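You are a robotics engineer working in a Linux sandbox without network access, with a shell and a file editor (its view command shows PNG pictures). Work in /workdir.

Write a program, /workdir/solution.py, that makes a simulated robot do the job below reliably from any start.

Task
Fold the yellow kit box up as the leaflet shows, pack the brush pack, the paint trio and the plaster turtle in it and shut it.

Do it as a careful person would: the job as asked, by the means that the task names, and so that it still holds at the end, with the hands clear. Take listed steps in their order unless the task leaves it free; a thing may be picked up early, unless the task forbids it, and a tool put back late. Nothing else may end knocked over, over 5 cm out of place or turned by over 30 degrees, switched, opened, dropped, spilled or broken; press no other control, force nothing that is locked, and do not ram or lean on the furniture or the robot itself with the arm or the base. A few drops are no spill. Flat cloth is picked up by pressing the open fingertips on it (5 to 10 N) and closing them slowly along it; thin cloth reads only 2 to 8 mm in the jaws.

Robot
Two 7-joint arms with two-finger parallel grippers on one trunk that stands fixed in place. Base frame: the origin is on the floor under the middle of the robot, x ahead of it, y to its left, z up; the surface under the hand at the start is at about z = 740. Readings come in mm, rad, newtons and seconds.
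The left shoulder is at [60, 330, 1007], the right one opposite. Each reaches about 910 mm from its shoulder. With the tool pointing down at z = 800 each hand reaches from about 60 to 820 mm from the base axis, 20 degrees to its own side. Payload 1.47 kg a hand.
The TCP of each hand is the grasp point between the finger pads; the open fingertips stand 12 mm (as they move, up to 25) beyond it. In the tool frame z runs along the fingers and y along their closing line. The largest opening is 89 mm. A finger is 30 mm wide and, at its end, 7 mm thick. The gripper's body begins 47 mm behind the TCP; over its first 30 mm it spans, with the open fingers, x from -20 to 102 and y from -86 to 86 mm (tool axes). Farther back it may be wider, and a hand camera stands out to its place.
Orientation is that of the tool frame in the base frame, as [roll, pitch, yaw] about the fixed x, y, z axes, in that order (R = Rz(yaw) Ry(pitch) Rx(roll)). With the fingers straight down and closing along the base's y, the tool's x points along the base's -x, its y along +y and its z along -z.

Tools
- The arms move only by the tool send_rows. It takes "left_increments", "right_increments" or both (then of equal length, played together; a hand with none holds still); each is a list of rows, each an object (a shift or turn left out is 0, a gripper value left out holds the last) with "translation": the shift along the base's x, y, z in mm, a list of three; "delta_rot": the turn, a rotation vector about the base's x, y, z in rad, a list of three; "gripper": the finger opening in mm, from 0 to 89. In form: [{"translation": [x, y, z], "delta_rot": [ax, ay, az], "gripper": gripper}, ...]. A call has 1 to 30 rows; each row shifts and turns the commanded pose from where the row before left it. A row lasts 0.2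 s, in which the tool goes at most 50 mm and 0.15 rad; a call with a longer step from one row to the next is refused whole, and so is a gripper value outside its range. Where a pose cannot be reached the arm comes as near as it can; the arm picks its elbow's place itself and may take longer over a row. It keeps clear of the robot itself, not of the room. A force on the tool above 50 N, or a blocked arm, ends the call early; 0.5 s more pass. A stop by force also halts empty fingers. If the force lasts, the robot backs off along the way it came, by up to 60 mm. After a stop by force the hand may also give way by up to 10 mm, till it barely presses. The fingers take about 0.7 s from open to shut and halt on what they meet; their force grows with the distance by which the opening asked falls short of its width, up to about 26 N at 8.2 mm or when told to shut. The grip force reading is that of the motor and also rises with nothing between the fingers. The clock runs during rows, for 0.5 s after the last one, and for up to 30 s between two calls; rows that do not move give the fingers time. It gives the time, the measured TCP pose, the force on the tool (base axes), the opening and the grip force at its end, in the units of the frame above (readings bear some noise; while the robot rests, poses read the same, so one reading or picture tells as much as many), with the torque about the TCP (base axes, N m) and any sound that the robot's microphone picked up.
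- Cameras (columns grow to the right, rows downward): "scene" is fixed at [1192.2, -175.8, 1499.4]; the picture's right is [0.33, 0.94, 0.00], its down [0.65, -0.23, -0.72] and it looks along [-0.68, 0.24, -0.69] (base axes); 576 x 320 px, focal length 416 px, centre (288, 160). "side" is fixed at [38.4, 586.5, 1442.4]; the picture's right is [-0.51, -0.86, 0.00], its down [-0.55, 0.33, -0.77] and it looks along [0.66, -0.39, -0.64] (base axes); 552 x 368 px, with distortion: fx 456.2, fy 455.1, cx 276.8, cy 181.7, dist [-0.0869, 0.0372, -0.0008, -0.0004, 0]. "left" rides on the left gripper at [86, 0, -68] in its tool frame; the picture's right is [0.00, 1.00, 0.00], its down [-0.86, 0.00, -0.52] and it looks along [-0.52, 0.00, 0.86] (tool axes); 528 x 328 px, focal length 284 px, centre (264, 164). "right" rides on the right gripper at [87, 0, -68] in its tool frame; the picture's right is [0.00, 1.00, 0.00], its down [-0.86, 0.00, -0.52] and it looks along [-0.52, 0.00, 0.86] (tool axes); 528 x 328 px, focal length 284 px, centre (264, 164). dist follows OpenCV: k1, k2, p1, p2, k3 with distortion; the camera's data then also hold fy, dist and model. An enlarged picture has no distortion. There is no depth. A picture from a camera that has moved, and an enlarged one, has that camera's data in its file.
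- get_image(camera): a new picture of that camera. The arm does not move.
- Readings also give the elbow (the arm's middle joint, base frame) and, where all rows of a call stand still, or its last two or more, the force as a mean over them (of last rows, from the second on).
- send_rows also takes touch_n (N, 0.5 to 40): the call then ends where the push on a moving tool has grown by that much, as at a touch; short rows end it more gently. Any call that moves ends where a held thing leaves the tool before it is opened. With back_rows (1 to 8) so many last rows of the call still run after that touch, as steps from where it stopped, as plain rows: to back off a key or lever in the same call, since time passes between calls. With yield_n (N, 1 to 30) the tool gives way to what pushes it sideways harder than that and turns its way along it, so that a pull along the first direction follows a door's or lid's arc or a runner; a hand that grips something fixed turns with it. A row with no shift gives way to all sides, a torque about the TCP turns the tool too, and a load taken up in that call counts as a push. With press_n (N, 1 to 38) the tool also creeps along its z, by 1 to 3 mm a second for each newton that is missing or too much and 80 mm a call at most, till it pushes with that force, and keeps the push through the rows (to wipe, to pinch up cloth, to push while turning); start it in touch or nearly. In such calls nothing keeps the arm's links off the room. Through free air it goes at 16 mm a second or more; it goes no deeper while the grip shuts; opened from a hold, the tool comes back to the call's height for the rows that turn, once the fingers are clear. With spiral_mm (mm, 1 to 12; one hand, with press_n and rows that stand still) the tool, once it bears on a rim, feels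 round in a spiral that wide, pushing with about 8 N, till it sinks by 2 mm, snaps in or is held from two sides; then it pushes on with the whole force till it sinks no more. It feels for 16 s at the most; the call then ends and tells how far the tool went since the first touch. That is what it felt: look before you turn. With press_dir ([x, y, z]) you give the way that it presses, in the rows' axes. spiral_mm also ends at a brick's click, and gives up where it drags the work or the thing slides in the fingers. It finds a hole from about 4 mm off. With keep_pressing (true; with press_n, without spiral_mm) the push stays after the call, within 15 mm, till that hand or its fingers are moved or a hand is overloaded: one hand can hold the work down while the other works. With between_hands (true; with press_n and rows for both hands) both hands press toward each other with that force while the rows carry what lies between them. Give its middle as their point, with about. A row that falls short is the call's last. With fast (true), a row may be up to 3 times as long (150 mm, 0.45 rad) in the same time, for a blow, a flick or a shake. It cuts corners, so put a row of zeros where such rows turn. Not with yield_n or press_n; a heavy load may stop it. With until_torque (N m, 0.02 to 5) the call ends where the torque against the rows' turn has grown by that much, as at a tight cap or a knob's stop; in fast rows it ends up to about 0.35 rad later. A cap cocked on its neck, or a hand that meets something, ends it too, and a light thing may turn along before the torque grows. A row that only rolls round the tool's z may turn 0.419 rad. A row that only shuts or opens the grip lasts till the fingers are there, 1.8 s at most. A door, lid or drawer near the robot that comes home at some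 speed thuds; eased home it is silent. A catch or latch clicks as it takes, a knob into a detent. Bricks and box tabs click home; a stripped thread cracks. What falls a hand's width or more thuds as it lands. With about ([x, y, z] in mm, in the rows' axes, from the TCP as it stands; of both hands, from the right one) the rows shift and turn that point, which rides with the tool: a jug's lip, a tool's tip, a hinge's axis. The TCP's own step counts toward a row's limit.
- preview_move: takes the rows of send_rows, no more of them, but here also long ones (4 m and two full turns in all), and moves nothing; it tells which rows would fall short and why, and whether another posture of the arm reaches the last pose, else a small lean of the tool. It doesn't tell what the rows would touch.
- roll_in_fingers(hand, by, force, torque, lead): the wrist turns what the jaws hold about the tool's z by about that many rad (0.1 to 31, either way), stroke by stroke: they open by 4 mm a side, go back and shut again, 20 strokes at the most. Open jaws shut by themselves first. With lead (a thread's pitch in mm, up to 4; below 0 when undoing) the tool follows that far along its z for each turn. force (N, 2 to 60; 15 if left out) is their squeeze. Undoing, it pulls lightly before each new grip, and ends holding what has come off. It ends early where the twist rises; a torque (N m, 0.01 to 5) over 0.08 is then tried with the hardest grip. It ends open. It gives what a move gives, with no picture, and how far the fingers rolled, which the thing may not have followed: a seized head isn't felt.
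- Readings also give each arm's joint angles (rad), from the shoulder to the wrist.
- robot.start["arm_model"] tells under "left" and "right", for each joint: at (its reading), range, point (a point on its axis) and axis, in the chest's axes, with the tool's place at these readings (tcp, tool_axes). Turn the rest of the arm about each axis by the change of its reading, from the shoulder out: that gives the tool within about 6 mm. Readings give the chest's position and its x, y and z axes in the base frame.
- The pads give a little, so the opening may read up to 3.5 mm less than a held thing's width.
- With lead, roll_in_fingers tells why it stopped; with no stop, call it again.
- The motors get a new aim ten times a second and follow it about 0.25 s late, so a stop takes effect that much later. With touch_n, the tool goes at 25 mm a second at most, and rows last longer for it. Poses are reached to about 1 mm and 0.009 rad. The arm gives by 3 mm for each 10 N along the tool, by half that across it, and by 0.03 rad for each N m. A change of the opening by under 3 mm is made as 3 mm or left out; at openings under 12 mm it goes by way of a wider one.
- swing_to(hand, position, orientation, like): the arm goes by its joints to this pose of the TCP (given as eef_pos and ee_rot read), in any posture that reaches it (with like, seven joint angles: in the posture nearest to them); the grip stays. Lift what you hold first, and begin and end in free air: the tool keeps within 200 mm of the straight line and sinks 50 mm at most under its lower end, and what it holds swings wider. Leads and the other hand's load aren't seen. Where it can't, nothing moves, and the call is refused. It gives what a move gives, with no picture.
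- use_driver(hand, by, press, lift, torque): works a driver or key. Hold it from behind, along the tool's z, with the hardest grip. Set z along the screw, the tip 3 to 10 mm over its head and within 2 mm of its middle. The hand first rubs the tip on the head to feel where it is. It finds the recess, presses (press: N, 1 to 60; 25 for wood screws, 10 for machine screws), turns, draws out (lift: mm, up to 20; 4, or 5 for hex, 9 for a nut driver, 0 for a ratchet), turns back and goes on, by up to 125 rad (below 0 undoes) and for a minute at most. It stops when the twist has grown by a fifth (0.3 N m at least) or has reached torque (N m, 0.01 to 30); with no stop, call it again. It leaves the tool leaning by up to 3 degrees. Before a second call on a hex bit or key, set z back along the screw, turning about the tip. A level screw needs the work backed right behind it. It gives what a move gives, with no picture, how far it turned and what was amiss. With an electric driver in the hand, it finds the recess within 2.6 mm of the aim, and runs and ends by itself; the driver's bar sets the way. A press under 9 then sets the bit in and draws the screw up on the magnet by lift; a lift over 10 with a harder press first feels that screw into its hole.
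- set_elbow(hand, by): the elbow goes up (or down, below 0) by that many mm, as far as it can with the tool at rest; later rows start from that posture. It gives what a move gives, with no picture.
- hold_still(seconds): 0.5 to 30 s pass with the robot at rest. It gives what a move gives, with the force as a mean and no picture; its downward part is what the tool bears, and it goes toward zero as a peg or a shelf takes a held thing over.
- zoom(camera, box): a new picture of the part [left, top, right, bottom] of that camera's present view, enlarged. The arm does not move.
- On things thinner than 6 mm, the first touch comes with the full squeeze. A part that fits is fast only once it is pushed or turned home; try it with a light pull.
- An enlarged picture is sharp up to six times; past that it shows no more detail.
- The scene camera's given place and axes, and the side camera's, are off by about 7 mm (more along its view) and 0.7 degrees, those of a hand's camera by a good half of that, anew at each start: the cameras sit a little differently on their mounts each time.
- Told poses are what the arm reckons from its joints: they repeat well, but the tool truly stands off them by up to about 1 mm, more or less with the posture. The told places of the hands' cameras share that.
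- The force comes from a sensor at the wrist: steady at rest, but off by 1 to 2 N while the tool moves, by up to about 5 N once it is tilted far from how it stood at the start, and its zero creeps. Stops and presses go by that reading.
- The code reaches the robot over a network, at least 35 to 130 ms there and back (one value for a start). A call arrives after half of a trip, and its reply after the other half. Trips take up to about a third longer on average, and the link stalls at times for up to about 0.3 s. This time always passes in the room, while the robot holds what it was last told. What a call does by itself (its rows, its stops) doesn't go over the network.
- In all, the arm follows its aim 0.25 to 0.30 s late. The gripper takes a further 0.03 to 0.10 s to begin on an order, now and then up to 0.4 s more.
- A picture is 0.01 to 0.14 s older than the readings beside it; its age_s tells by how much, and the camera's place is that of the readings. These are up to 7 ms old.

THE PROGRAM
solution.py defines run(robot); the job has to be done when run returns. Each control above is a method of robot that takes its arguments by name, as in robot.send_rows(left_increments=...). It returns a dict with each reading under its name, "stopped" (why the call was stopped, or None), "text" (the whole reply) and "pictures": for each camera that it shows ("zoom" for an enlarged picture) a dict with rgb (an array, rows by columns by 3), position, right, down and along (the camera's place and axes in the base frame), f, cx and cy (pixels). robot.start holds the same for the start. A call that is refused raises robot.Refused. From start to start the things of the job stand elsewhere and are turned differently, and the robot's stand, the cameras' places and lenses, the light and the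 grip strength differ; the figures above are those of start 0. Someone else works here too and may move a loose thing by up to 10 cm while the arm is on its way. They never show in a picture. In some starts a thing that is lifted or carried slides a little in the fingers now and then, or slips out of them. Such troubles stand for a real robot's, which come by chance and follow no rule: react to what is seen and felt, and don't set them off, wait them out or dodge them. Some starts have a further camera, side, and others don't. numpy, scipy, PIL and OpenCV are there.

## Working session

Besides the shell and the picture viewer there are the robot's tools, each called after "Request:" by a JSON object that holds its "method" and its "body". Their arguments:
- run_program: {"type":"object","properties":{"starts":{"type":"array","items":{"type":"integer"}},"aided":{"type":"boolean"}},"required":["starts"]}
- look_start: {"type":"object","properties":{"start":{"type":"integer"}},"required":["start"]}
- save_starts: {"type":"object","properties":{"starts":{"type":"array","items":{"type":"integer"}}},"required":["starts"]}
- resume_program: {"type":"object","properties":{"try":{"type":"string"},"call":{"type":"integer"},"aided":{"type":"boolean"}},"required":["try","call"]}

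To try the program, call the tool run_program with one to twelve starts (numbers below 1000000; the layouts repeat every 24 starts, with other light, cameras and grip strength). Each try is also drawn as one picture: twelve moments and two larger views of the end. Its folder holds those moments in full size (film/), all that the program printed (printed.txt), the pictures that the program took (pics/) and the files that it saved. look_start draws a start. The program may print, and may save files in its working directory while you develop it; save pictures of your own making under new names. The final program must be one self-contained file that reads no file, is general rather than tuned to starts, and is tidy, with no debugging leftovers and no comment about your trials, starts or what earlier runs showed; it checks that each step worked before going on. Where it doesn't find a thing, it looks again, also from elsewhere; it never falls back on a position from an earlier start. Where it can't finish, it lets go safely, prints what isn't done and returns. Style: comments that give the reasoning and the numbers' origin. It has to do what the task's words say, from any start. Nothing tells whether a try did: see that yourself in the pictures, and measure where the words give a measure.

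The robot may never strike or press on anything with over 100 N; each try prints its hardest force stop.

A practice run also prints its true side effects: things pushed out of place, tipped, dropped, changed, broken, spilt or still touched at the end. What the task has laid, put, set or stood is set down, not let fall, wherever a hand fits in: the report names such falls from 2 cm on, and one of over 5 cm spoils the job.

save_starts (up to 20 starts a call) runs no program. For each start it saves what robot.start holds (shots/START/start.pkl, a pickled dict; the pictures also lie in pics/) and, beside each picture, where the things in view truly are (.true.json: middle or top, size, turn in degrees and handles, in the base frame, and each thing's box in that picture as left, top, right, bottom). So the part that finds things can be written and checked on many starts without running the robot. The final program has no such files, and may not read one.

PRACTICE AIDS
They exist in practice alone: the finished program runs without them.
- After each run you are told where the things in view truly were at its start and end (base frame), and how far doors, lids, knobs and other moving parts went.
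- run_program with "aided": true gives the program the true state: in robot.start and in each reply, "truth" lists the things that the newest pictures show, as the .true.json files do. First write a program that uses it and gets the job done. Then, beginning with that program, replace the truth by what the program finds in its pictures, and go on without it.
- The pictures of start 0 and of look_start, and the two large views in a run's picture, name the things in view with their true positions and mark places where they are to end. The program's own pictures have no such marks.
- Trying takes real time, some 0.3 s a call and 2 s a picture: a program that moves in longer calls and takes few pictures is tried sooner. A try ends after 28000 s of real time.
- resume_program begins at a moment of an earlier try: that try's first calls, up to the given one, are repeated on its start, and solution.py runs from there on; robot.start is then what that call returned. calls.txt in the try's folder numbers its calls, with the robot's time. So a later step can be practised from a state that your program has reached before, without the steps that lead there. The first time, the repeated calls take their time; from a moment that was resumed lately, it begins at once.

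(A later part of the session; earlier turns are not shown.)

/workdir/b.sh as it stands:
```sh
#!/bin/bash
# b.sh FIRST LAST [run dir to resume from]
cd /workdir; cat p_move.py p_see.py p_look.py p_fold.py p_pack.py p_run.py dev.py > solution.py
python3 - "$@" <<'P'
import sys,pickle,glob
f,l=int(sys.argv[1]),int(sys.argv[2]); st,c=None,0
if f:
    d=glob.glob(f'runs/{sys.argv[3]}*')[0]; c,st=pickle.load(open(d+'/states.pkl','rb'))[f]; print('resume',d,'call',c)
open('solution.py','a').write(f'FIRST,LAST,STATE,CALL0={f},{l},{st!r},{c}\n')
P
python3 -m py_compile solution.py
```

```bash
cd /workdir && cat p_pack.py p_run.py dev.py
```

```text
# ---------------------------------------------------------------------------------------------------- packing

WIDTH = {BRUSH: 22, PAINT: 22, TURTLE: 48}
LOW = {BRUSH: 6, PAINT: 6, TURTLE: 2}  # the fingertips' height in the grasp; the turtle is taken by its legs
# X, Y, az and lean of the hand that sets each thing down in the box: the brush pack along the front wall, the paint
# trio along a side wall, the turtle beside it with its head to the lid. All lie flat on the floor, leave a gap at
# the walls for the tuck and the wings, and let the hand in between the walls and past the lid.
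BERTH = {BRUSH: (25, -17, 90, (-6, 0)), PAINT: (-9, 55, 6, (10, -5)), TURTLE: (-14, 15, 0, (12, 0))}
NOD = {BRUSH: 0, PAINT: 8, TURTLE: 5}  # the hand's forward lean in the grasp, to suit its lean in the box
OVER = 82  # the fingertips' height when a thing passes over the 57 mm walls


class Lost(Exception):
    """A thing was missed, or has slipped out of the fingers."""


class Packer(Folder):
    """Moves the three things."""

    def __init__(self, robot):
        super().__init__(robot)
        self.paint_side = RIGHT
        self.load = self.grasped = None  # the thing in the fingers, and the way point at which it was taken

    def hand_for(self, name):
        return self.paint_side * (-1 if name == TURTLE else 1)

    def grasp(self, name):
        """The way point for a grasp, and whether the thing then sits in the hand as its berth needs."""
        s, place = self.hand_for(name), self.things[name]
        out = place.xy - SHOULDER[s]
        bearing = np.degrees(np.arctan2(out[1], out[0]))
        az, other = sorted((wrap(place.yaw + half - bearing) for half in (0, 180)), key=lambda az: abs(az - s * 35))
        fits = True
        if name == TURTLE and abs(wrap(az + bearing - place.yaw)) < 90:
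            # Its head has to point away from the camera, if the wrist can turn that far.
            fits = abs(other) < 140
            az = other if fits else az
        way = np.array([*place.xy, TABLE, az + bearing, *turned([NOD[name], 0], az + bearing), 0, 0])
        leaned = within_reach(s, way.copy())
        return leaned, fits and np.abs(leaned - way).max() < 3

    def clear_y(self, name):
        """Where the box must stand for the open hand to get at the thing past the lid's wings; None if it does."""
        X, Y = self.box.into(self.things[name].xy)
        # The knuckles need 120 mm beside the wing's 130. Further out than 160 mm the box would meet parked things.
        y = np.clip(self.box.xy[1] + Y - np.copysign(250, Y), -160, 160)
        return y if self.locked and abs(X) < 220 and (self.box.xy[1] - y) * np.sign(Y) > 20 else None

    def hover(self, name):
        """Bring the open hand over the thing, and follow it if it has moved."""
        s = self.hand_for(name)
        for _ in range(6):
            before = self.things[name]
            for Z in (80, 200):
                if name in self.inside or self.clear_y(name) is not None:
                    raise Lost
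                way = self.grasp(name)[0]
                way[2], way[6] = TABLE + Z, 89
                self.arms.move(s, within_reach(s, way))
                if self.spot(name, [self.view(s)]):
                    break
            else:
                self.search(name)
            after = self.things[name]
            if Z == 80 and np.linalg.norm(after.xy - before.xy) < 15 and abs(sin(after.yaw - before.yaw)) < .3:
                return
        raise Trouble(f'the {name} does not stay in view')

    def pick(self, name):
        """Take the thing from the table, with a last look from close by."""
        s, aimed, low = self.hand_for(name), self.things[name], self.grasp(name)[0]
        # A leaning hand has to stay higher, by what the lowest corner of its fingers dips.
        along, across = turned(low[4:6], -low[3])
        low[2] += LOW[name] + 8 * abs(sin(along)) + (WIDTH[name] / 2 + 4) * abs(sin(across))
        low[6] = WIDTH[name] + 20
        self.arms.move(s, low + 35 * UP)
        if self.spot(name, [self.view(s)]) and np.linalg.norm(self.things[name].xy - aimed.xy) > 7:
            raise Lost
        self.lift(name, low)

    def lift(self, name, low):
        a, s, width = self.arms, self.hand_for(name), WIDTH[name]
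        if not a.go({s: [low]}, step=12, touch_n=10) and a.measured(s)[2] > low[2] + 8:
            raise Lost
        # The jaws give their full force from 8 mm under the thing's width.
        a.move(s, *[a.shifted(s, g=g) for g in (width + 8, width - 10, width - 10, width - 10)])
        self.note('gripped', a.read(s, 'grip_width'), a.read(s, 'grip_force'), a.read(s, 'wrist_force'))
        self.load, self.grasped = name, a.at[s].copy()
        self.carry(a.shifted(s, 28), step=15)

    def in_hand(self):
        """The frame of the thing in the fingers."""
        way = self.arms.at[self.hand_for(self.load)]
        return Frame(*way[:2], self.things[self.load].yaw + way[3] - self.grasped[3])

    def carry(self, *ways, step=30, **options):
        a, name = self.arms, self.load
        s = self.hand_for(name)
        whole = a.go({s: ways}, step=step, carrying=True, **options)
        self.note('carried', a.read(s, 'grip_width'), a.read(s, 'wrist_force'), a.measured(s)[2] - TABLE)
        # Lying on its side a thing is up to 6 mm narrower; empty jaws are 10 mm narrower.
        if a.read(s, 'grip_width') < WIDTH[name] - 8 or 'held thing' in a.amiss:
            self.put(name, self.in_hand())
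            self.load = None
            raise Lost
        if not whole and not options:
            raise Trouble(f'the way with the {name} was blocked ({a.amiss})')

    def lower(self):
        """Lower the load till it stands; gives how much higher that is than where it was taken."""
        s = self.hand_for(self.load)
        self.carry(self.arms.shifted(s, Z=self.grasped[2] - TABLE - 2), step=5, touch_n=3)
        return self.arms.measured(s)[2] - self.grasped[2]

    def let_go(self):
        """Open the fingers only a little, as there may be walls and other things beside them."""
        a, name = self.arms, self.load
        s, g = self.hand_for(name), WIDTH[name] + 5
        self.put(name, self.in_hand())
        self.load = None
        a.move(s, *[a.shifted(s, g=g)] * 3, a.shifted(s, 26, g=g), step=12)

    def room(self):
        """The cells that are out of the way: of the hands beside the box, and of the blank on its way to the pivot."""
        lane = np.abs(GRID[..., 1]) < 285
        if not self.locked:
            slide = [*(self.pivot() - self.box.out(MIDDLE)), 0]
            lane |= grown(footprint([np.r_[part, part + slide] for part in placed(FLAT, self.box.pose)]), 25)
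        return ~lane

    def parking_place(self, name, yaw):
        """A free place with room for the fingers round the thing, as near as may be to the middle of the hand's reach."""
        s = self.hand_for(name)
        good = self.room() & ~grown(~self.free, 20)
        for other in set(SOLIDS) - {name} - set(self.inside):
            good &= ~grown(self.cells(other), 45)
        shape = cv2.dilate(stencil(SOLIDS[name], yaw, 80 // CELL), np.ones((5, 5)))
        good = cv2.erode(np.uint8(good), shape, borderValue=0) > 0
        good &= np.linalg.norm(GRID[..., :2] - SHOULDER[s], axis=2) < 650
        if not good.any():
            raise Trouble(f'there is no room to put the {name} aside')
        return min(GRID[good][:, :2], key=lambda p: np.hypot(p[0] - 560, p[1] - s * 330))

    def park(self):
        """Carry the load to a free place, turned so that it is easy to take from there."""
        a, name = self.arms, self.load
        s = self.hand_for(name)
        way, yaw = a.at[s].copy(), self.things[name].yaw
        # A turtle that is held the wrong way round is turned far enough to be taken the right way next time.
        az = np.copysign(100, way[3]) if name == TURTLE and abs(wrap(way[3] - yaw)) < 90 else 0
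        if np.abs(turned(way[4:6], -way[3]) - [NOD[name], 0]).max() > 3:
            az = way[3]  # the hand leans back for reach, and could not lean as much another way
        goal = self.parking_place(name, yaw + az - way[3])
        self.carry(np.r_[goal, way[2], az, turned(way[4:6], az - way[3]), way[6:]])
        self.lower()
        self.let_go()

    def clear_table(self):
        a = self.arms
        self.paint_side = LEFT if self.things[PAINT].xy[1] > 0 else RIGHT
        # The outer things go first, since the inner ones are carried past their places.
        for name in sorted(SOLIDS, key=lambda name: -abs(self.things[name].xy[1])):
            s = self.hand_for(name)
            for _ in range(6):
                if not (self.cells(name) & ~self.room()).any():
                    break
                try:
                    self.hover(name)
                    self.pick(name)
                    self.park()
                except Lost:
                    a.move(s, a.shifted(s, g=a.at[s][6] + 12))
                a.move(s, within_reach(s, a.shifted(s, Z=80)))
                self.hover(name)
            else:
                raise Trouble(f'the {name} could not be put aside')
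        self.rest(*NAME)

    def stowed(self, name):
        """Whether the thing lies at its berth, and clear of where the tuck and the wings go down inside the walls."""
        if name not in self.inside:
            return False
        place, (X, Y, *_) = self.inside[name], BERTH[name]
        outline = place.out(np.vstack(SOLIDS[name])[:, :2])
        near = np.linalg.norm(place.xy - [X, self.hand_for(name) * Y]) < 12
        return near and outline[:, 0].max() < 46 and np.abs(outline[:, 1]).max() < 81

    def stow(self, name, stack):
        """Bring the thing to its berth, from the table or from a wrong place in the box.

        If it comes to stand more than `stack` mm too high, it is on a wall or on another thing, and is taken back.
        """
        a, s = self.arms, self.hand_for(name)
        X, Y, az, lean = BERTH[name]

        def way(X, Y, Z, g=WIDTH[name] - 10, turn=0):
            return self.box.way(s, X, Y, Z, az + turn, lean, g)
        if name in self.inside:
            # Between the walls the hand can't turn far; the closing jaws turn the thing the rest of the way.
            place, g = self.inside[name], WIDTH[name] + 11
            at = np.clip(place.xy * [1, s], [-16, -55], [max(X, 5), 55])
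            turn = np.clip(wrap(2 * (s * place.yaw - az)) / 2, -30, 30)
            self.things[name] = Frame(*self.box.out(place.xy), self.box.yaw + place.yaw)
            a.move(s, way(30, 140, 200, g), way(30, 100, 90, g), way(*at, 70, g, turn))
            self.lift(name, way(*at, LOW[name] + CARD + 2, g, turn))
            path = [a.at[s], way(X, Y, 36)]
        else:
            a.move(s, self.box.way(s, 30, 260, 200, g=89))
            self.hover(name)
            fits = self.grasp(name)[1]
            self.pick(name)
            if not fits:
                self.park()
                return
            # It stays low till it is near the wall, so that it wouldn't fall far.
            path = [a.at[s], way(25, 200, 45), way(25, 170, OVER), way(max(X, 5), 100, OVER), way(X, Y, OVER)]
        self.carry(*path[1:])
        if self.lower() > stack:
            self.carry(*path[::-1])
            self.lower()
            self.let_go()
            raise Lost
        self.let_go()

    def pack(self):
        a, hand = self.arms, None
        goes, mends = dict.fromkeys(BERTH, 0), dict.fromkeys(BERTH, 0)
        while True:
            # A thing that is in the box but a little off its berth is left so after two goes at mending that.
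            left = [name for name in BERTH if not (self.stowed(name) or name in self.inside and mends[name] == 2)]
            if not left:
                return
            name, s = left[0], self.hand_for(left[0])
            goes[name] += 1
            mends[name] += name in self.inside and mends[name] < 2
            if goes[name] > 8:
                raise Trouble(f'the {name} could not be packed')
            y = None if name in self.inside else self.clear_y(name)
            if y is not None:
                self.hold_wall(LEFT if y > self.box.xy[1] else RIGHT, y)
                self.release()
            if y is not None or s != hand:
                self.rest(-s)
                self.look_in(s)
            hand, doubted = s, []
            try:
                self.stow(name, stack=10 if goes[name] < 4 else 30)
            except Lost:
                doubted = list(self.inside)
            # Out by the way it came, and see where the thing is; after a mishap, the others in the box too.
            g, Y = max(a.at[s][6], WIDTH[name] + 5), max(s * self.box.into(a.at[s][:2])[1], 100)
            a.move(s, a.shifted(s, g=g), a.shifted(s, max(TABLE + 75 - a.at[s][2], 0), g=g),
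                   *[within_reach(s, self.box.way(s, 30, *at, *BERTH[name][2:], g)) for at in ((Y, 90), (Y + 40, 200))])
            view = self.look_in(s)
            for other in {name, *doubted}:
                if not self.spot(other, [view]) and other == name and name in doubted:
                    self.search(name)
            self.note('packed', name, self.box.into(self.things[name].xy), wrap(self.things[name].yaw - self.box.yaw), self.stowed(name))


# ---------------------------------------------------------------------------------------------------- the job

class Job(Packer):
    def steps(self):
        """The leaflet's order. Each step looks at what is done already, so it can be begun again."""
        return [('finding the blank and the things', self.take_bearings),
                ('making room', self.clear_table),
                ('squaring the blank', self.align),
                ('raising the front and back walls', self.long_walls),
                ('folding the right ears in', lambda: self.ears(RIGHT)),
                ('folding the left ears in', lambda: self.ears(LEFT)),
                ('locking the left side wall', lambda: self.side_wall(LEFT)),
                ('locking the right side wall', lambda: self.side_wall(RIGHT)),
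                ('packing the three things', self.pack),
                ('bending the tuck', self.tuck),
                ('bending the left wing', lambda: self.wing(LEFT)),
                ('bending the right wing', lambda: self.wing(RIGHT)),
                ('shutting the lid', self.shut)]

    def withdraw(self):
        """Set down what is carried, let go of the card and take both hands clear, from wherever a step broke off."""
        a, self.holder = self.arms, None
        with suppress(Trouble, Lost, self.robot.Refused):
            if self.load:
                self.lower()
                self.let_go()
        self.load = None
        for s in NAME:
            with suppress(Trouble, self.robot.Refused):
                # Back along the fingers, as they may be under a flap or astride a wall.
                back = a.pose(s)[1].apply([0, 0, -15]).tolist()
                a.at[s][6] = g = float(min(a.read(s, 'grip_width') + 20, 89))
                a.send({s: [{'gripper': g}] * 3 + [{'translation': back}] * 4})
                a.resync(s)
                a.go({s: [within_reach(s, a.shifted(s, Z=240))]})
        for s in NAME:
            with suppress(Trouble, self.robot.Refused):
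                self.rest(s)

    def attempt(self, what, step):
        for _ in range(3):
            try:
                step()
                return True
            except (Trouble, self.robot.Refused) as trouble:
                print(f'While {what}: {trouble}.')
                self.note('TROUBLE', repr(trouble)[:200], [f'{f.name}:{f.lineno}' for f in _tb.extract_tb(trouble.__traceback__)][1:])
                self.withdraw()
        return False


def run(robot):
    job = Job(robot)
    steps = job.steps()
    for k, (what, step) in enumerate(steps):
        if not job.attempt(what, step):
            print('Not done: ' + '; '.join(what for what, _ in steps[k:]) + '.')
            return
    print('The box is folded, packed and shut.')


import pickle as _pk, base64 as _b64, zlib as _zl, traceback as _tb
np.set_printoptions(precision=1, suppress=True, linewidth=250)
SH={'front wall':'front','back wall':'back','lid':'lid','tuck flap':'tuck'}
for _n,_s in (('right',1),('left',-1)):
    for _k,_v in {'front ear':'front ear','back ear':'back ear','outer wall':'outer','wall top':'top','inner wall':'inner','lid wing':'wing'}.items(): SH[f'{_n} {_k}']=(_v,_s)
def sh(k): return k if isinstance(k,str) else 'LR'[k[1]<0]+''.join(w[0] for w in k[0].split())
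FIRST,LAST,STATE,CALL0=0,99,None,0
class Count:
    def __init__(s,r): s.r,s.n,s.truth=r,CALL0,None; s.start=r.start; s.Refused=r.Refused
    def __getattr__(s,k):
        f=getattr(s.r,k)
        def g(**kw):
            s.n+=1; x=f(**kw); s.truth=x.get('truth') or s.truth
            if x.get('stopped') and 'asked' not in x['stopped']: print('   STOP',s.n,x['stopped'][:110],file=LOG)
            if x.get('heard'): print('   HEARD',s.n,x['heard'],file=LOG)
            return x
        return g
class Dev(Job):
    def truth(s):
        t=s.robot.truth or []
        if isinstance(t,dict): t=t['things']
        return {x['name'].replace('yellow kit box ',''):x for x in t}
    def ang(s):
        t=s.truth(); b=t.get('yellow kit box')
        return ' '.join(f"{sh(SH[k])}={t[k]['now']:.0f}" for k in SH if k in t and abs(t[k]['now'])>=1.5 and SH[k] not in s.locked)+(f" box={b['centre'][0]:.0f},{b['centre'][1]:.0f},{b['centre'][2]-741:.0f},{wrap(b['yaw']-90):.0f},{b['tilt']}" if b else '')
    def note(s,*a):
        t=s.truth()
        if a[0]=='seen':
            _,views,first,doubt,X,merit,creases=a; b=t.get('yellow kit box'); x=X[:3]
            SEEN.append(dict(n=s.robot.n,sides=[v.side for v in views],fix=s.fix,first=first,creases=creases,doubt=doubt,locked=dict(s.locked),truth=t,box=x,bent=dict(s.bent)))
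            e=''
            if b: d=x-[*b['centre'][:2],b['yaw']-90]; d[2]=wrap(d[2]); e=f'ERR{d}'
            a=('seen',x,e,f'moved{x-first[:3]}',' '.join(f'{sh(k)}={v:.0f}' for k,v in zip(creases,X[3:])),f'merit={merit}')
        if a[0] in('spot','packed') and a[1] in t: a=(*a,'true',t[a[1]]['centre'],t[a[1]]['yaw'],t[a[1]]['tilt'])
        if a[0]=='calibrated': a=(a[0],np.array(a[1])*100)
        if a[0]=='spot': a=(*a[:2],' '.join(f'{q:.2f}{p}{y}' for q,p,y in a[2]),*a[3:])
        a=[round(float(x),1) if isinstance(x,float) else x for x in a]
        print(f"{s.robot.n} t{s.arms.now['t']:.0f}",*a,'|',s.ang(),file=LOG,flush=True)
        if hasattr(type(s.robot.r),'snap') and a[0] in getattr(s.robot.r,'snaps',()): s.robot.r.snap(str(a[0]))
    def state(s):
        d={k:v for k,v in s.__dict__.items() if k not in('robot','arms','box','things','inside')}
        d['box']=(*s.box.xy,s.box.yaw); d['things']={k:(*f.xy,f.yaw) for k,f in s.things.items()}; d['inside']={k:(*f.xy,f.yaw) for k,f in s.inside.items()}; d['at']=s.arms.at; d['aim']={k:(p,R.as_quat()) for k,(p,R) in s.arms.aim.items()}
        d['now']={k:v for k,v in s.arms.now.items() if k not in('pictures','truth','text','arm_model')}
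        return _b64.b64encode(_zl.compress(_pk.dumps(d))).decode()
    def restore(s,z):
        d=_pk.loads(_zl.decompress(_b64.b64decode(z))); s.arms.at=d.pop('at'); s.arms.aim={k:(p,Rot.from_quat(q)) for k,(p,q) in d.pop('aim').items()}; s.arms.now=d.pop('now')
        s.__dict__.update(d); s.box=Frame(*d['box']); s.things={k:Frame(*v) for k,v in d['things'].items()}; s.inside={k:Frame(*v) for k,v in d.get('inside',{}).items()}
def run(robot):
    global LOG,SEEN
    LOG,SEEN=open('notes.txt','w'),[]; loc=hasattr(type(robot),'snap')
    if STATE and 'left_eef_pos' not in robot.start: robot.start.update(_pk.loads(_zl.decompress(_b64.b64decode(STATE)))['now'])
    j=Dev(Count(robot)); states={}
    if STATE: j.restore(STATE)
    try:
        for k,(what,step) in enumerate(j.steps()):
            if FIRST<=k<=LAST:
                if k:
                    states[k]=(j.robot.n,j.state())
                    if loc: robot.save(f'/tmp/ls_{k}.pkl')
                print(f'== {k} {what} (call {j.robot.n})',file=LOG)
                if not j.attempt(what,step): raise Trouble('gave up')
        states[min(LAST+1,13)]=(j.robot.n,j.state()); print('DONE t',j.arms.now['t'])
        if loc: robot.save(f'/tmp/ls_{min(LAST+1,13)}.pkl')
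    except Exception as e:
        m=('ERR',k,what,[f'{f.name}:{f.lineno}' for f in _tb.extract_tb(e.__traceback__)][1:],repr(e)[:300]); print(*m); print(*m,file=LOG)
    LOG.close(); _pk.dump(states,open('states.pkl','wb')); _pk.dump(SEEN,open('seen.pkl','wb'))
```

```bash
cd /workdir && wc /tmp/l10/notes.txt && head -150 /tmp/l10/notes.txt | cut -c1-190
```

```text
  214  4381 29844 /tmp/l10/notes.txt
== 0 finding the blank and the things (call 0)
22 t30 calibrated [0. 0. 0. 0. 0. 0. 0. 0. 0. 0.] |  box=506,-190,-0,-164,0.0
22 t30 spot brush pack 0.94[ 835.2 -331.1]-36 0.96[ 834.8 -330.9]-36 true [835.0, -331.0, 748.0] -36.0 0.0 |  box=506,-190,-0,-164,0.0
22 t30 spot paint trio 0.63[ 675.2 -370.9]93 0.54[ 674.7 -371.1]93 true [675.0, -371.0, 749.0] 92.0 0.0 |  box=506,-190,-0,-164,0.0
22 t30 spot plaster turtle 0.94[633.5 142.4]178 0.72[633.6 142. ]175 0.66[ 938.9 -716. ]272 true [628.0, 143.0, 749.5] 177.0 0.0 |  box=506,-190,-0,-164,0.0
22 t30 bearings {1: array([ 0.8, -0.2,  0.4, -0.1,  0.1,  0.4]), -1: array([-2.3,  2.6,  0.8,  0.1, -0.3,  0. ])} 400.0 850.0 |  box=506,-190,-0,-164,0.0
== 1 making room (call 22)
24 t32 spot plaster turtle 0.99[634.1 142.2]177 true [628.0, 143.0, 749.5] 177.0 0.0 |  box=506,-190,-0,-164,0.0
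26 t33 spot plaster turtle 0.89[635.  142.6]178 true [628.0, 143.0, 749.5] 177.0 0.0 |  box=506,-190,-0,-164,0.0
28 t36 gripped 47.9225787374679 26.0 [-0.  -0.2 -0.5] |  box=506,-190,-0,-164,0.0
29 t37 carried 47.922578407117044 [-0.1  0.2 -0.1] 30.6 |  box=506,-190,-0,-164,0.0
30 t39 carried 47.92257830486662 [-0.   0.2 -0.5] 30.6 |  box=506,-190,-0,-164,0.0
31 t40 carried 47.92261697999686 [-0.1 -0.4 -0.1] 0.6 |  box=506,-190,-0,-164,0.0
35 t44 spot plaster turtle 0.96[558.8 327.9]180 true [552.2, 328.2, 749.5] -180.0 0.0 |  box=506,-190,-0,-164,0.0
== 2 squaring the blank (call 36)
39 t48 seen [ 505.8 -190.4 -164. ] ERR[-0.2 -0.4 -0. ] moved[-0. -0. -0.]  merit=[361, 361, 361] |  box=506,-190,-0,-164,0.0
44 t58 stroke 0.0 [549.6 -11.6] -164.0 |  box=546,-54,0,-164,0.1
47 t59 seen [ 545.4  -54.4 -163.9] ERR[-0.2 -0.4 -0. ] moved[ -4.3 -42.8   0.1]  merit=[333, 333, 333] |  box=546,-54,0,-164,0.1
52 t67 stroke 0.0 [553.9  -1.6] -163.9 |  box=554,-16,-0,-164,0.0
55 t68 seen [ 553.4  -16.7 -164.1] ERR[-0.3 -0.3 -0. ] moved[ -0.5 -15.1  -0.2]  merit=[358, 358, 358] |  box=554,-16,-0,-164,0.0
60 t78 stroke 60.0 [579.8 -30.7] -104.1 |  box=580,-32,0,-107,0.0
63 t80 seen [ 579.6  -32.9 -107.4] ERR[-0.2 -0.4  0. ] moved[-0.1 -2.2 -3.3]  merit=[309, 309, 309] |  box=580,-32,0,-107,0.0
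68 t90 stroke 60.0 [616.2 -30.9] -47.4 |  box=610,-31,0,-80,0.1
71 t92 seen [610.1 -31.1 -80.1] ERR[-0.3 -0.5 -0. ] moved[ -6.2  -0.2 -32.8]  merit=[192, 330, 330] |  box=610,-31,0,-80,0.1
76 t103 stroke 60.0 [619.4 -24.5] -20.1 |  box=626,-25,0,-26,0.1
79 t104 seen [626.1 -25.6 -26. ] ERR[-0.1 -0.3 -0.1] moved[ 6.7 -1.2 -5.8]  merit=[340, 340, 340] |  box=626,-25,0,-26,0.1
84 t111 stroke 31.0 [631.8   3.7] 5.0 |  box=630,-5,0,-5,0.1
87 t112 seen [630.3  -5.4  -4.9] ERR[-0.2 -0.3  0. ] moved[-1.5 -9.1 -9.9]  merit=[347, 347, 347] |  box=630,-5,0,-5,0.1
92 t120 stroke 9.9 [681.4   5.5] 5.0 |  box=674,3,0,2,0.1
95 t121 seen [673.9   2.7   2.2] ERR[-0.2 -0.4  0. ] moved[-7.5 -2.8 -2.8]  merit=[356, 356, 356] |  box=674,3,0,2,0.1
== 3 raising the front and back walls (call 95)
99 t127 hold [-3.2  1.8 33.5] [ 0.5 -0.8 -1. ] |  box=674,3,0,2,0.1
101 t128 seen [674.4   2.9   2.5] ERR[0.  0.4 0.1] moved[0.5 0.1 0.2] tuck=1 merit=[237, 237, 237] |  box=674,2,0,2,0.1
104 t133 at edge 0.6 -0.1 [-10.6   0.6   6. ] |  box=675,2,0,2,0.1
105 t136 lifting [-5.5 -0.5  5.6] | tuck=56 box=676,3,0,3,0.1
107 t140 stood [-2.   0.4  1.1] | tuck=76 box=676,3,0,3,0.1
108 t141 pinched [6.3 1.4 0.3] 1.4878675570630804 | tuck=78 box=676,3,0,3,0.1
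114 t149 hold [-3.8  4.1 29.4] [ 0.1 -0.4 -0.9] | back=3 lid=5 tuck=70 box=509,-2,0,-0,0.6
116 t154 front taut [-0.1  0.6 -0.8] | front=50 back=7 lid=4 tuck=25 box=527,-2,40,-0,50.1
123 t163 hold [-3.5  4.7 29.4] [ 0.2 -0.5 -0.9] | front=22 back=4 lid=5 tuck=70 box=509,-2,-0,-0,0.0
125 t170 taut [ 1.5 -2.   4.1] | front=24 back=108 lid=20 tuck=-32 box=510,-3,0,0,0.2
129 t174 seen [510.   -3.    0.1] ERR[-0.   0.1  0. ] moved[-0.  -3.   0.1] back=55 front=23 tuck=11 lid=8 merit=[204, 204, 204] | front=23 back=54 lid=8 tuck=11 box=510,-3,-0,0,0.0
132 t184 over 3.5 [-6.7 -1.8 11.8] | front=23 back=149 lid=9 tuck=9 Lbe=-6 Rbe=-6 box=510,-3,-0,0,0.0
133 t184 over 2.5 [-10.   -3.2  17. ] | front=23 back=150 lid=9 tuck=9 Lbe=-7 Rbe=-7 box=510,-3,-0,0,0.0
134 t185 over 1.8 [-12.3  -4.2  21.7] | front=23 back=151 lid=9 tuck=9 Lbe=-9 Rbe=-9 box=510,-3,-0,0,0.0
139 t199 over 4.5 [ 1.9 -1.3  7.8] | front=148 back=92 lid=8 tuck=9 Lfe=-4 Rfe=-4 box=510,-4,-0,-0,0.0
140 t199 over 3.4 [ 1.8 -2.1 11.1] | front=149 back=92 lid=8 tuck=9 Lfe=-5 Rfe=-5 box=510,-4,-0,-0,0.0
141 t200 over 2.6 [ 1.9 -3.1 15. ] | front=150 back=92 lid=8 tuck=9 Lfe=-6 Rfe=-6 box=510,-4,-0,-0,0.0
145 t210 seen [509.5  -3.4  -0.1] ERR[-0.1  0.3 -0. ] moved[-0.4 -0.4 -0.3] front=92 back=91 tuck=7 lid=8 merit=[188, 188, 180] | front=92 back=91 lid=8 tuck=9 box=510,-4,-0,-0,0.0
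== 4 folding the right ears in (call 147)
149 t215 seen [508.4  -3.    0. ] ERR[-0.3 -0.5 -0.1] moved[-1.2  0.4  0.2] front=92 back=91 tuck=6 lid=9 merit=[187, 187, 187] | front=92 back=91 lid=8 tuck=9 box=509,-2,0,0,0.1
152 t219 hold [-3.6  4.4 29.4] [ 1.1 -0.5  0.1] | front=92 back=90 lid=9 tuck=9 box=504,-25,0,3,0.1
154 t219 seen [503.5 -25.2   2.7] ERR[-0.2  0.2 -0. ] moved[ -4.9 -22.2   2.6] front=91 back=90 tuck=3 lid=10 merit=[158, 158, 158] | front=92 back=90 lid=9 tuck=9 box=504,-25,0,3,0.1
157 t227 swept [ 0.7 -0.   0.2] | front=91 back=80 lid=8 tuck=9 Rbe=161 box=504,-26,0,3,0.1
161 t236 swept [-0.1  0.1 -0.1] | front=90 back=86 lid=8 tuck=9 Rfe=162 Rbe=96 box=505,-26,0,3,0.1
166 t244 seen [506.5 -26.6   4.1] ERR[ 0.1  0.3 -0.2] moved[ 3.1 -1.4  1.5] Rbe=90 Rfe=89 front=89 back=88 tuck=7 lid=9 merit=[157, 204, 205] | front=89 back=89 lid=8 tuck=9 Rfe=97 Rbe=75 bo
== 5 folding the left ears in (call 166)
170 t247 seen [505.1 -25.9   4.5] ERR[-0.1  0.2  0. ] moved[-1.4  0.7  0.4] Rbe=89 Rfe=89 front=89 back=88 tuck=10 lid=9 merit=[215, 215, 215] | front=89 back=88 lid=8 tuck=9 Rfe=97 Rbe=75 b
173 t252 hold [-3.7 -1.5 28.2] [ 0.7  0.9 -0.2] | front=89 back=89 lid=8 tuck=9 Rfe=97 Rbe=75 box=506,-26,0,4,0.1
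175 t253 seen [506.4 -25.5   3.8] ERR[-0.  -0.3  0.1] moved[ 1.3  0.3 -0.7] Rbe=89 Rfe=89 front=88 back=89 tuck=6 lid=9 merit=[173, 173, 173] | front=88 back=90 lid=8 tuck=9 Rfe=97 Rbe=76 bo
178 t261 swept [ 1.2  0.4 -0.1] | front=87 back=81 lid=6 tuck=8 Lbe=159 Lw=11 Rfe=97 Rbe=76 box=506,-25,-0,4,0.1
182 t269 swept [-0.7  0.1  0.3] | front=84 back=86 lid=8 tuck=8 Lfe=160 Lbe=96 Lw=11 Rfe=96 Rbe=76 box=508,-23,-0,3,0.1
187 t278 seen [509.1 -22.7   1.9] ERR[-0.2 -0.5 -0. ] moved[ 2.8  2.9 -1.9] Lbe=90 Lfe=90 Rbe=89 Rfe=89 front=81 back=89 tuck=0 lid=10 merit=[151, 152, 153] | front=82 back=90 lid=8 tuck=8 L
== 6 locking the left side wall (call 187)
192 t290 seated | front=90 back=91 lid=8 tuck=3 Lfe=95 Lbe=75 Lw=11 Rfe=96 Rbe=76 box=510,-22,-0,1,0.1
194 t293 seen [510.1 -21.8   0.9] ERR[-0.4 -0.5 -0.1] moved[ 1.   0.9 -0.9] Li=-0 Lbe=89 Lfe=89 Rbe=89 Rfe=89 front=89 back=91 tuck=1 lid=9 merit=[157, 157, 157] | front=89 back=91 lid=8 tuc
197 t298 at edge 0.9 -0.3 [-0.5  8.6  6.8] | front=88 back=91 lid=8 tuck=3 Lfe=95 Lbe=75 Lw=11 Rfe=96 Rbe=76 box=511,-21,-0,1,0.1
198 t302 lifting [0.  2.5 1.8] | front=88 back=91 lid=8 tuck=3 Lfe=95 Lbe=76 Lt=11 Li=48 Lw=11 Rfe=96 Rbe=76 box=511,-22,-0,0,0.1
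200 t305 stood [0.4 1.6 0.6] | front=87 back=91 lid=8 tuck=3 Lfe=95 Lbe=77 Lo=5 Lt=10 Li=59 Lw=11 Rfe=96 Rbe=76 box=512,-22,0,0,0.1
201 t307 pinched [ -0.1 -24.2  -1. ] 0.9586729541250597 | front=87 back=89 lid=8 tuck=3 Lfe=93 Lbe=77 Lo=6 Lt=10 Li=62 Lw=10 Rfe=95 Rbe=77 box=514,-24,-0,1,0.1
210 t315 over [0.4 0.5 5.5] | front=59 back=56 lid=8 tuck=4 Lfe=155 Lbe=153 Lo=134 Lt=4 Li=31 Lw=11 Rfe=95 Rbe=78 box=517,-24,-0,-0,0.1
216 t324 rolled [-3.9  6.7 26.3] | front=74 back=76 lid=7 tuck=4 Lfe=95 Lbe=96 Lo=74 Lt=15 Li=93 Lw=11 Rfe=95 Rbe=78 box=518,-24,-0,-1,0.1
218 t328 palm 18 14 [  4.1 -11.8  23.4] 51.93426752539739  | front=82 back=81 lid=7 tuck=4 Lfe=135 Lbe=95 Lo=88 Li=106 Lw=10 Rfe=95 Rbe=78 box=504,-14,-0,2,0.1
219 t331 palm 24.0 0 [  9.6 -18.4   7.4] 52.42870762993513  | front=79 back=81 lid=7 tuck=4 Lfe=122 Lbe=95 Lo=84 Lt=3 Li=105 Lw=10 Rfe=95 Rbe=78 box=503,-13,0,3,0.1
220 t332 palm 23.6 0 [  9.9 -17.6   7.9] 52.496150788882545  | front=79 back=81 lid=7 tuck=4 Lfe=121 Lbe=95 Lo=84 Lt=3 Li=105 Lw=10 Rfe=95 Rbe=78 box=503,-13,0,3,0.1
221 t335 palm 23.6 12 [ 7.4 -6.9 17.9] 52.44676862272933  | front=80 back=82 lid=7 tuck=4 Lfe=125 Lbe=95 Lo=85 Lt=3 Li=105 Lw=10 Rfe=95 Rbe=78 box=503,-12,-0,3,0.0
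222 t336 palm 24.0 0 [  4.1 -13.7  12.5] 52.70244871931617  | front=78 back=82 lid=7 tuck=4 Lfe=119 Lbe=95 Lo=83 Lt=4 Li=105 Lw=10 Rfe=95 Rbe=78 box=503,-12,0,3,0.1
223 t338 palm 24.0 0 [  4.1 -13.4  12.2] 52.74856301126705  | front=78 back=82 lid=7 tuck=4 Lfe=118 Lbe=95 Lo=83 Lt=4 Li=104 Lw=10 Rfe=95 Rbe=78 box=503,-12,0,3,0.1
224 t340 palm 24.0 12 [ 6.9 -2.8 11.8] 52.543910806384034  | front=80 back=83 lid=7 tuck=4 Lfe=124 Lbe=95 Lo=85 Lt=3 Li=104 Lw=10 Rfe=94 Rbe=78 box=502,-10,-0,2,0.0
225 t343 palm 24.0 0 [  5.  -10.6  11.6] 52.71364034147253  | front=79 back=83 lid=7 tuck=4 Lfe=119 Lbe=95 Lo=83 Lt=4 Li=104 Lw=10 Rfe=94 Rbe=78 box=502,-10,-0,2,0.1
226 t344 palm 24.0 0 [  4.5 -10.   12.3] 52.70424083691648  | front=79 back=84 lid=7 tuck=4 Lfe=119 Lbe=95 Lo=83 Lt=4 Li=104 Lw=10 Rfe=93 Rbe=78 box=502,-10,-0,2,0.1
227 t347 palm 24.0 12 [ 8.  -0.2 10.2] 52.526754787726325  | front=80 back=85 lid=7 tuck=4 Lfe=124 Lbe=95 Lo=85 Lt=3 Li=104 Lw=10 Rfe=91 Rbe=78 box=502,-8,-0,2,0.0
228 t349 palm 24.0 0 [ 7.8 -7.  15.7] 52.63157272313787  | front=79 back=85 lid=7 tuck=4 Lfe=118 Lbe=95 Lo=83 Lt=4 Li=104 Lw=10 Rfe=90 Rbe=78 box=501,-7,-0,2,0.1
229 t351 palm 24.0 0 [ 5.4 -2.3 11.7] 52.92288600677215  | front=79 back=86 lid=8 tuck=4 Lfe=115 Lbe=95 Lo=82 Lt=6 Li=103 Lw=10 Rfe=89 Rbe=78 box=502,-6,-0,2,0.1
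230 t353 palm 24.0 12 [ 3.9  0.8 14.1] 52.437694787029514  | front=79 back=87 lid=8 tuck=4 Lfe=94 Lbe=95 Lo=87 Lt=2 Li=105 Lw=10 Rfe=89 Rbe=78 box=502,-6,-0,2,0.1
231 t355 palm 24.0 0 [7.2 0.6 7.6] 52.07128633386351  | front=80 back=88 lid=8 tuck=4 Lfe=87 Lbe=95 Lo=80 Lt=8 Li=107 Lw=10 Rfe=89 Rbe=78 box=501,-7,-0,2,0.1
232 t357 palm 23.8 0 [ 1.9 -0.4 11.9] 51.816343691906674  | front=80 back=89 lid=8 tuck=4 Lfe=87 Lbe=95 Lo=80 Lt=8 Li=108 Lw=10 Rfe=89 Rbe=78 box=501,-7,-0,2,0.1
233 t359 palm 24.0 12 [5.9 0.8 6.2] 51.4846775922512  | front=81 back=89 lid=9 tuck=4 Lfe=88 Lbe=95 Lo=85 Lt=3 Li=109 Lw=10 Rfe=89 Rbe=78 box=501,-8,-0,2,0.1
234 t361 palm 23.0 0 [ 8.4 -2.9  7.9] 51.21474397141618  | front=81 back=90 lid=9 tuck=4 Lfe=87 Lbe=95 Lo=81 Lt=7 Li=111 Lw=10 Rfe=89 Rbe=78 box=501,-8,-0,2,0.1
235 t363 palm 22.9 0 [ 5.1 -3.3  4.7] 50.970544106244795  | front=81 back=91 lid=9 tuck=4 Lfe=87 Lbe=95 Lo=81 Lt=7 Li=111 Lw=10 Rfe=89 Rbe=78 box=501,-8,-0,2,0.1
236 t365 palm 21.1 12 [ 8.1  4.9 10.3] 50.11655147742587  | front=82 back=91 lid=6 tuck=4 Lfe=88 Lbe=95 Lo=84 Lt=5 Li=114 Lw=9 Rfe=89 Rbe=78 box=501,-8,-0,2,0.0
237 t367 palm 22.4 0 [ 6.4 -5.   4.7] 49.9488716133204  | front=82 back=92 lid=7 tuck=4 Lfe=88 Lbe=95 Lo=82 Lt=6 Li=114 Lw=9 Rfe=89 Rbe=78 box=501,-8,-0,2,0.1
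238 t368 palm 20.5 0 [ 7.4 -3.8 -1.7] 49.33968821927834  | front=83 back=92 lid=8 tuck=4 Lfe=88 Lbe=95 Lo=83 Lt=5 Li=116 Lw=9 Rfe=89 Rbe=78 box=501,-8,-0,2,0.1
239 t371 palm 15.2 12 [7.3 3.9 8.3] 45.586956800932484  | front=83 back=92 lid=6 tuck=4 Lfe=88 Lbe=95 Lo=86 Li=126 Lw=11 Rfe=89 Rbe=78 box=501,-8,-0,2,0.1
242 t374 locked  | front=87 back=89 lid=8 tuck=4 Lfe=87 Lbe=88 Lo=70 Li=116 Lw=10 Rfe=89 Rbe=79 Ro=19 box=512,1,31,-3,19.0
242 t374 TROUBLE Trouble('the tabs of the side wall do not click home') ['<lambda>:1485', 'side_wall:1114', 'lock_side:1096'] | front=87 back=89 lid=8 tuck=4 Lfe=87 Lbe=88 Lo=70 Li=116 Lw=10
250 t388 seen [518.5  -3.2  -7.4] ERR[-0.6  2.   0.2] moved[ 8.4 18.6 -8.3] Li=26 Lbe=89 Lfe=89 Rbe=88 Rfe=89 front=80 back=87 tuck=17 lid=9 Lo=62 Lt=71 merit=[-3, 0, 184] | front=81 back=88
253 t392 hold [-3.5 -2.4 29.4] [ 0.9  0.9 -0.2] | front=81 back=89 lid=8 tuck=4 Lfe=88 Lbe=88 Lo=75 Lt=2 Li=75 Lw=10 Rfe=76 Rbe=75 Ro=3 box=520,-5,-0,-8,0.1
255 t395 seen [521.   -4.1  -8.6] ERR[-0.1  0.1  0.1] moved[ 2.5 -0.9 -1.2] Lo=75 Lt=71 Li=26 Lbe=89 Lfe=89 Rbe=88 Rfe=89 front=81 back=88 tuck=4 lid=8 merit=[62, 61, 82] | front=81 back=89 
260 t407 seated | front=89 back=89 lid=9 tuck=3 Lfe=89 Lbe=88 Lo=74 Lt=2 Li=71 Lw=7 Rfe=76 Rbe=76 Ro=3 box=523,-1,0,-10,0.1
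262 t410 seen [523.5  -1.1 -10.1] ERR[-0.2 -0.1 -0. ] moved[ 2.4  3.1 -1.6] Lo=74 Lt=71 Li=26 Lbe=89 Lfe=89 Rbe=88 Rfe=89 front=89 back=90 tuck=4 lid=8 merit=[119, 119, 116] | front=89 back=
266 t419 rolled [-2.5 19.7 28.1] | front=88 back=74 lid=38 tuck=-10 Lfe=91 Lbe=89 Lo=90 Lt=16 Li=133 Lw=7 Rfe=76 Rbe=76 Ro=3 box=522,-4,-0,-9,0.1
268 t423 palm 18 14 [-0.2 -2.5 11.1] 14.503738849400202  | front=87 back=74 lid=16 tuck=3 Lfe=89 Lbe=89 Lo=90 Lt=37 Li=131 Lw=7 Rfe=76 Rbe=76 Ro=4 box=523,-3,-0,-10,0.0
269 t425 palm 19.7 0 [ 2.6 -7.1  1.8] 5.099993348721289  | front=88 back=77 lid=16 tuck=3 Lfe=89 Lbe=90 Lo=90 Lt=47 Li=133 Lw=7 Rfe=76 Rbe=76 Ro=4 box=523,-0,0,-10,0.1
270 t427 palm 4.1 0 [-5.   2.9 36.3] 5.410925039741702  | front=87 back=78 lid=16 tuck=3 Lfe=89 Lbe=90 Lo=90 Lt=53 Li=127 Lw=7 Rfe=76 Rbe=76 Ro=4 box=523,-1,-0,-10,0.1
271 t429 palm 7.6 12 [ 8.1  3.7 15.8] 12.077039004968643  | front=87 back=79 lid=17 tuck=3 Lfe=89 Lbe=92 Lo=90 Lt=69 Li=106 Lw=7 Rfe=76 Rbe=76 Ro=4 box=524,-1,-0,-11,0.1
272 t431 palm -0.3 0 [ 1.4 -0.9 35.2] 5.917026289817995  | front=87 back=83 lid=15 tuck=3 Lfe=89 Lbe=89 Lo=90 Lt=76 Li=105 Lw=7 Rfe=76 Rbe=76 Ro=4 box=524,-1,-0,-11,0.0
273 t433 palm 2.6 0 [ 6.8 -2.  29.2] 6.002471241083273  | front=87 back=85 lid=15 tuck=3 Lfe=89 Lbe=89 Lo=90 Lt=79 Li=102 Lw=7 Rfe=76 Rbe=76 Ro=4 box=524,-1,-0,-11,0.1
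   HEARD 274 click, click
274 t435 palm 2.2 12 [11.7  3.6 22.1] 12.00000815082794 click, click | front=87 back=86 lid=15 tuck=3 Lfe=93 Lbe=93 Lo=91 Lt=89 Li=88 Lw=7 Rfe=76 Rbe=76 Ro=4 box=525,-1,-0,-12,0.0
277 t439 locked click, click | front=87 back=87 lid=15 tuck=3 Lfe=90 Lbe=90 Lo=89 Lt=85 Li=89 Lw=7 Rfe=76 Rbe=76 Ro=3 box=524,-2,-0,-11,0.0
280 t442 seen [523.7  -1.2 -11.2] ERR[-0.5 -0.1 -0.2] moved[ 0.3 -0.1 -1.1] Rbe=87 Rfe=89 front=86 back=87 tuck=2 lid=15 merit=[204, 204, 196] | front=86 back=87 lid=14 tuck=3 Lw=7 Rfe=76 Rb
== 7 locking the right side wall (call 282)
284 t446 seen [521.8  -3.7 -11.4] ERR[-0.7  0.  -0.1] moved[-1.9 -2.5 -0.2] Rbe=87 Rfe=88 front=86 back=85 tuck=2 lid=16 merit=[156, 156, 156] | front=86 back=85 lid=13 tuck=3 Lw=7 Rfe=76 Rb
287 t450 hold [-3.4 -0.9 28.2] [ 0.8 -2.6  0.1] | front=86 back=85 lid=14 tuck=3 Lw=7 Rfe=77 Rbe=76 Ro=4 box=524,-6,-0,-10,0.1
289 t452 seen [524.1  -7.2  -9.5] ERR[-0.3  0.6  0.3] moved[ 2.3 -3.6  1.9] Ri=8 Rbe=87 Rfe=88 front=85 back=83 tuck=1 lid=19 merit=[247, 255, 208] | front=86 back=86 lid=14 tuck=3 Lw=7 Rfe=
292 t457 at edge 0.7 0.4 [-2.3 -9.6  7.7] | front=83 back=87 lid=15 tuck=3 Lw=7 Rfe=77 Rbe=77 box=525,-8,-0,-9,0.1
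293 t460 lifting [ 0.9 -2.4  1.7] | front=83 back=87 lid=14 tuck=3 Lw=7 Rfe=77 Rbe=77 Rt=14 Ri=45 box=526,-8,-0,-9,0.1
295 t464 stood [ 0.1 -2.   0.8] | front=83 back=87 lid=14 tuck=3 Lw=7 Rfe=83 Rbe=79 Ro=17 Rt=12 Ri=39 box=526,-10,-0,-8,0.1
296 t465 pinched [1.4 8.3 0.2] 4.894834158924726 | front=83 back=87 lid=14 tuck=3 Lw=7 Rfe=83 Rbe=79 Ro=13 Rt=63 Ri=6 box=526,-10,-0,-8,0.1
   STOP 305 force above 50 N (right)
305 t474 TROUBLE Trouble('a move was cut short (force above 50 N (right))') ['<lambda>:1486', 'side_wall:1113', 'fold_side:1054', 'move:203', 'both:200'] | front=92 back=90 lid=3 Lw=8 Rfe=95
313 t488 seen [527.5  -0.9  -3.7] ERR[0.2 0.1 0.2] moved[3.4 6.3 5.9] Ri=8 Rbe=87 Rfe=88 front=88 back=84 tuck=1 lid=17 merit=[145, 145, 145] | front=88 back=84 lid=12 tuck=3 Lw=8 Rfe=90 Rbe
   STOP 316 force above 50 N (left)
316 t492 hold [-0.7  1.1  3.6] [ 1.3 -2.4  0.8] | front=88 back=84 lid=13 tuck=3 Lw=8 Rfe=90 Rbe=91 Ro=36 Rt=36 Ri=33 Rw=5 box=528,-3,0,-3,0.1
318 t495 seen [527.6  27.   -4.9] ERR[-1.  30.  -1.8] moved[ 0.2 27.9 -1.2] Ri=104 Rbe=87 Rfe=88 front=84 back=86 tuck=1 lid=15 merit=[55, 16, 17] | front=88 back=84 lid=13 tuck=3 Lw=8 Rfe=9
320 t500 stood [ 0.3 -9.5 13.5] | front=87 back=82 lid=23 tuck=3 Lw=8 Rfe=102 Rbe=99 Ro=24 Rt=74 Ri=86 Rw=11 box=528,12,-0,-5,0.1
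321 t502 pinched [-0.4  3.9  9.7] 18.011348103545426 | front=86 back=84 lid=16 tuck=3 Lw=8 Rfe=97 Rbe=96 Ro=21 Rt=55 Ri=127 Rw=6 box=529,14,-0,-5,0.0
330 t511 over [-0.  -2.8  3.8] | front=81 back=81 lid=16 tuck=3 Lw=8 Rfe=148 Rbe=148 Ro=104 Rt=54 Ri=122 Rw=6 box=521,55,-0,-7,0.1
336 t519 rolled [0.6 3.  4.7] | front=81 back=81 lid=16 tuck=3 Lw=8 Rfe=86 Rbe=97 Ro=65 Rt=57 Ri=126 Rw=6 box=521,55,-0,-7,0.1
338 t524 palm 18 14 [0.4 2.  2.1] 14.169361263213549  | front=83 back=81 lid=15 tuck=3 Lw=8 Rfe=90 Rbe=98 Ro=80 Rt=57 Ri=126 Rw=6 box=511,40,-0,-10,0.1
339 t526 palm 14.7 0 [2.  2.  6.3] 6.115470758216265  | front=83 back=84 lid=14 tuck=3 Lw=8 Rfe=90 Rbe=100 Ro=87 Rt=47 Ri=135 Rw=5 box=506,30,0,-7,0.1
340 t528 palm 1.6 0 [ 0.8 -4.  20.4] 5.938452305174009  | front=88 back=87 lid=15 tuck=3 Lw=8 Rfe=90 Rbe=101 Ro=87 Rt=46 Ri=136 Rw=5 box=509,31,-0,-7,0.1
341 t530 palm -3.8 12 [  2.2 -10.1  31.9] 12.111723844186383  | front=88 back=91 lid=15 tuck=3 Lw=8 Rfe=93 Rbe=105 Ro=83 Rt=53 Ri=129 Rw=5 box=510,34,-0,-8,0.1
342 t532 palm -2.7 0 [ 2.9  2.3 35. ] 7.620970691859963  | front=88 back=91 lid=7 tuck=3 Lw=8 Rfe=90 Rbe=101 Ro=85 Rt=53 Ri=129 Rw=7 box=510,33,-0,-8,0.1
343 t534 palm 0.0 0 [ 3.9  2.6 24. ] 7.5088895852686095  | front=88 back=91 lid=5 tuck=4 Lw=8 Rfe=90 Rbe=101 Ro=85 Rt=54 Ri=129 Rw=9 box=510,32,-0,-8,0.1
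344 t536 palm -3.3 12 [-1.  -8.7 35.9] 12.043402255772031  | front=89 back=91 lid=15 tuck=4 Lw=8 Rfe=92 Rbe=104 Ro=82 Rt=56 Ri=126 Rw=6 box=511,34,-0,-8,0.0
345 t538 palm 0.0 0 [ 4.8  4.4 24.3] 7.271249797654164  | front=89 back=91 lid=5 tuck=4 Lw=8 Rfe=90 Rbe=101 Ro=86 Rt=56 Ri=127 Rw=8 box=510,33,-0,-8,0.1
346 t540 palm -3.1 0 [ 3.8  1.2 28.9] 7.192197500674092  | front=89 back=91 lid=4 tuck=4 Lw=8 Rfe=90 Rbe=101 Ro=86 Rt=59 Ri=124 Rw=8 box=511,32,-0,-8,0.1
347 t542 palm -3.7 12 [-7.3 -8.2 37.2] 12.050352691750936  | front=90 back=91 lid=15 tuck=4 Lw=8 Rfe=91 Rbe=103 Ro=82 Rt=59 Ri=124 Rw=6 box=510,35,-0,-8,0.0
348 t544 palm 0.3 0 [ 2.6  8.  20.6] 7.3722026183553835  | front=90 back=91 lid=6 tuck=4 Lw=8 Rfe=90 Rbe=101 Ro=86 Rt=59 Ri=124 Rw=8 box=510,33,-0,-8,0.1
349 t546 palm -4.9 0 [ 1.3  2.  31.8] 7.281672135318074  | front=90 back=91 lid=5 tuck=4 Lw=8 Rfe=90 Rbe=101 Ro=86 Rt=59 Ri=124 Rw=9 box=510,33,-0,-8,0.1
   STOP 350 force above 50 N (right)
350 t548 palm -3.9 12 [-1.5  0.4  3.7] 12.077738738813716  | front=89 back=91 lid=15 tuck=4 Lw=8 Rfe=91 Rbe=101 Ro=81 Rt=58 Ri=125 Rw=6 box=510,37,0,-9,0.2
351 t550 palm 2.1 0 [ 8.6 14.7 16.1] 7.336596309971205  | front=88 back=91 lid=6 tuck=4 Lw=8 Rfe=90 Rbe=100 Ro=86 Rt=59 Ri=124 Rw=8 box=508,34,-0,-8,0.0
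352 t552 palm -5.6 0 [-1.1  3.1 36.3] 7.260291132748298  | front=88 back=90 lid=6 tuck=4 Lw=8 Rfe=90 Rbe=100 Ro=86 Rt=59 Ri=124 Rw=9 box=509,33,-0,-8,0.1
353 t554 palm -2.2 12 [-2.6 -7.3 38.3] 12.027497267885144  | front=88 back=92 lid=15 tuck=4 Lw=8 Rfe=91 Rbe=102 Ro=81 Rt=58 Ri=124 Rw=6 box=509,35,-0,-8,0.1
354 t557 palm 2.4 0 [ 5.1  9.7 17.1] 7.3569871793804955  | front=88 back=91 lid=6 tuck=4 Lw=8 Rfe=90 Rbe=100 Ro=86 Rt=59 Ri=124 Rw=8 box=508,34,-0,-8,0.1
355 t559 palm -4.7 0 [ 3.5  2.3 39.7] 7.2039379759847  | front=88 back=91 lid=4 tuck=4 Lw=8 Rfe=90 Rbe=101 Ro=86 Rt=60 Ri=123 Rw=9 box=509,33,-0,-8,0.1
356 t561 palm 0.7 12 [ 3.4 -4.6 21.2] 12.051665889873206  | front=88 back=92 lid=15 tuck=4 Lw=8 Rfe=91 Rbe=102 Ro=82 Rt=59 Ri=124 Rw=6 box=509,35,-0,-8,0.1
```

```bash
cd /workdir && ./b.sh 0 12
```

```text
(no output)
```

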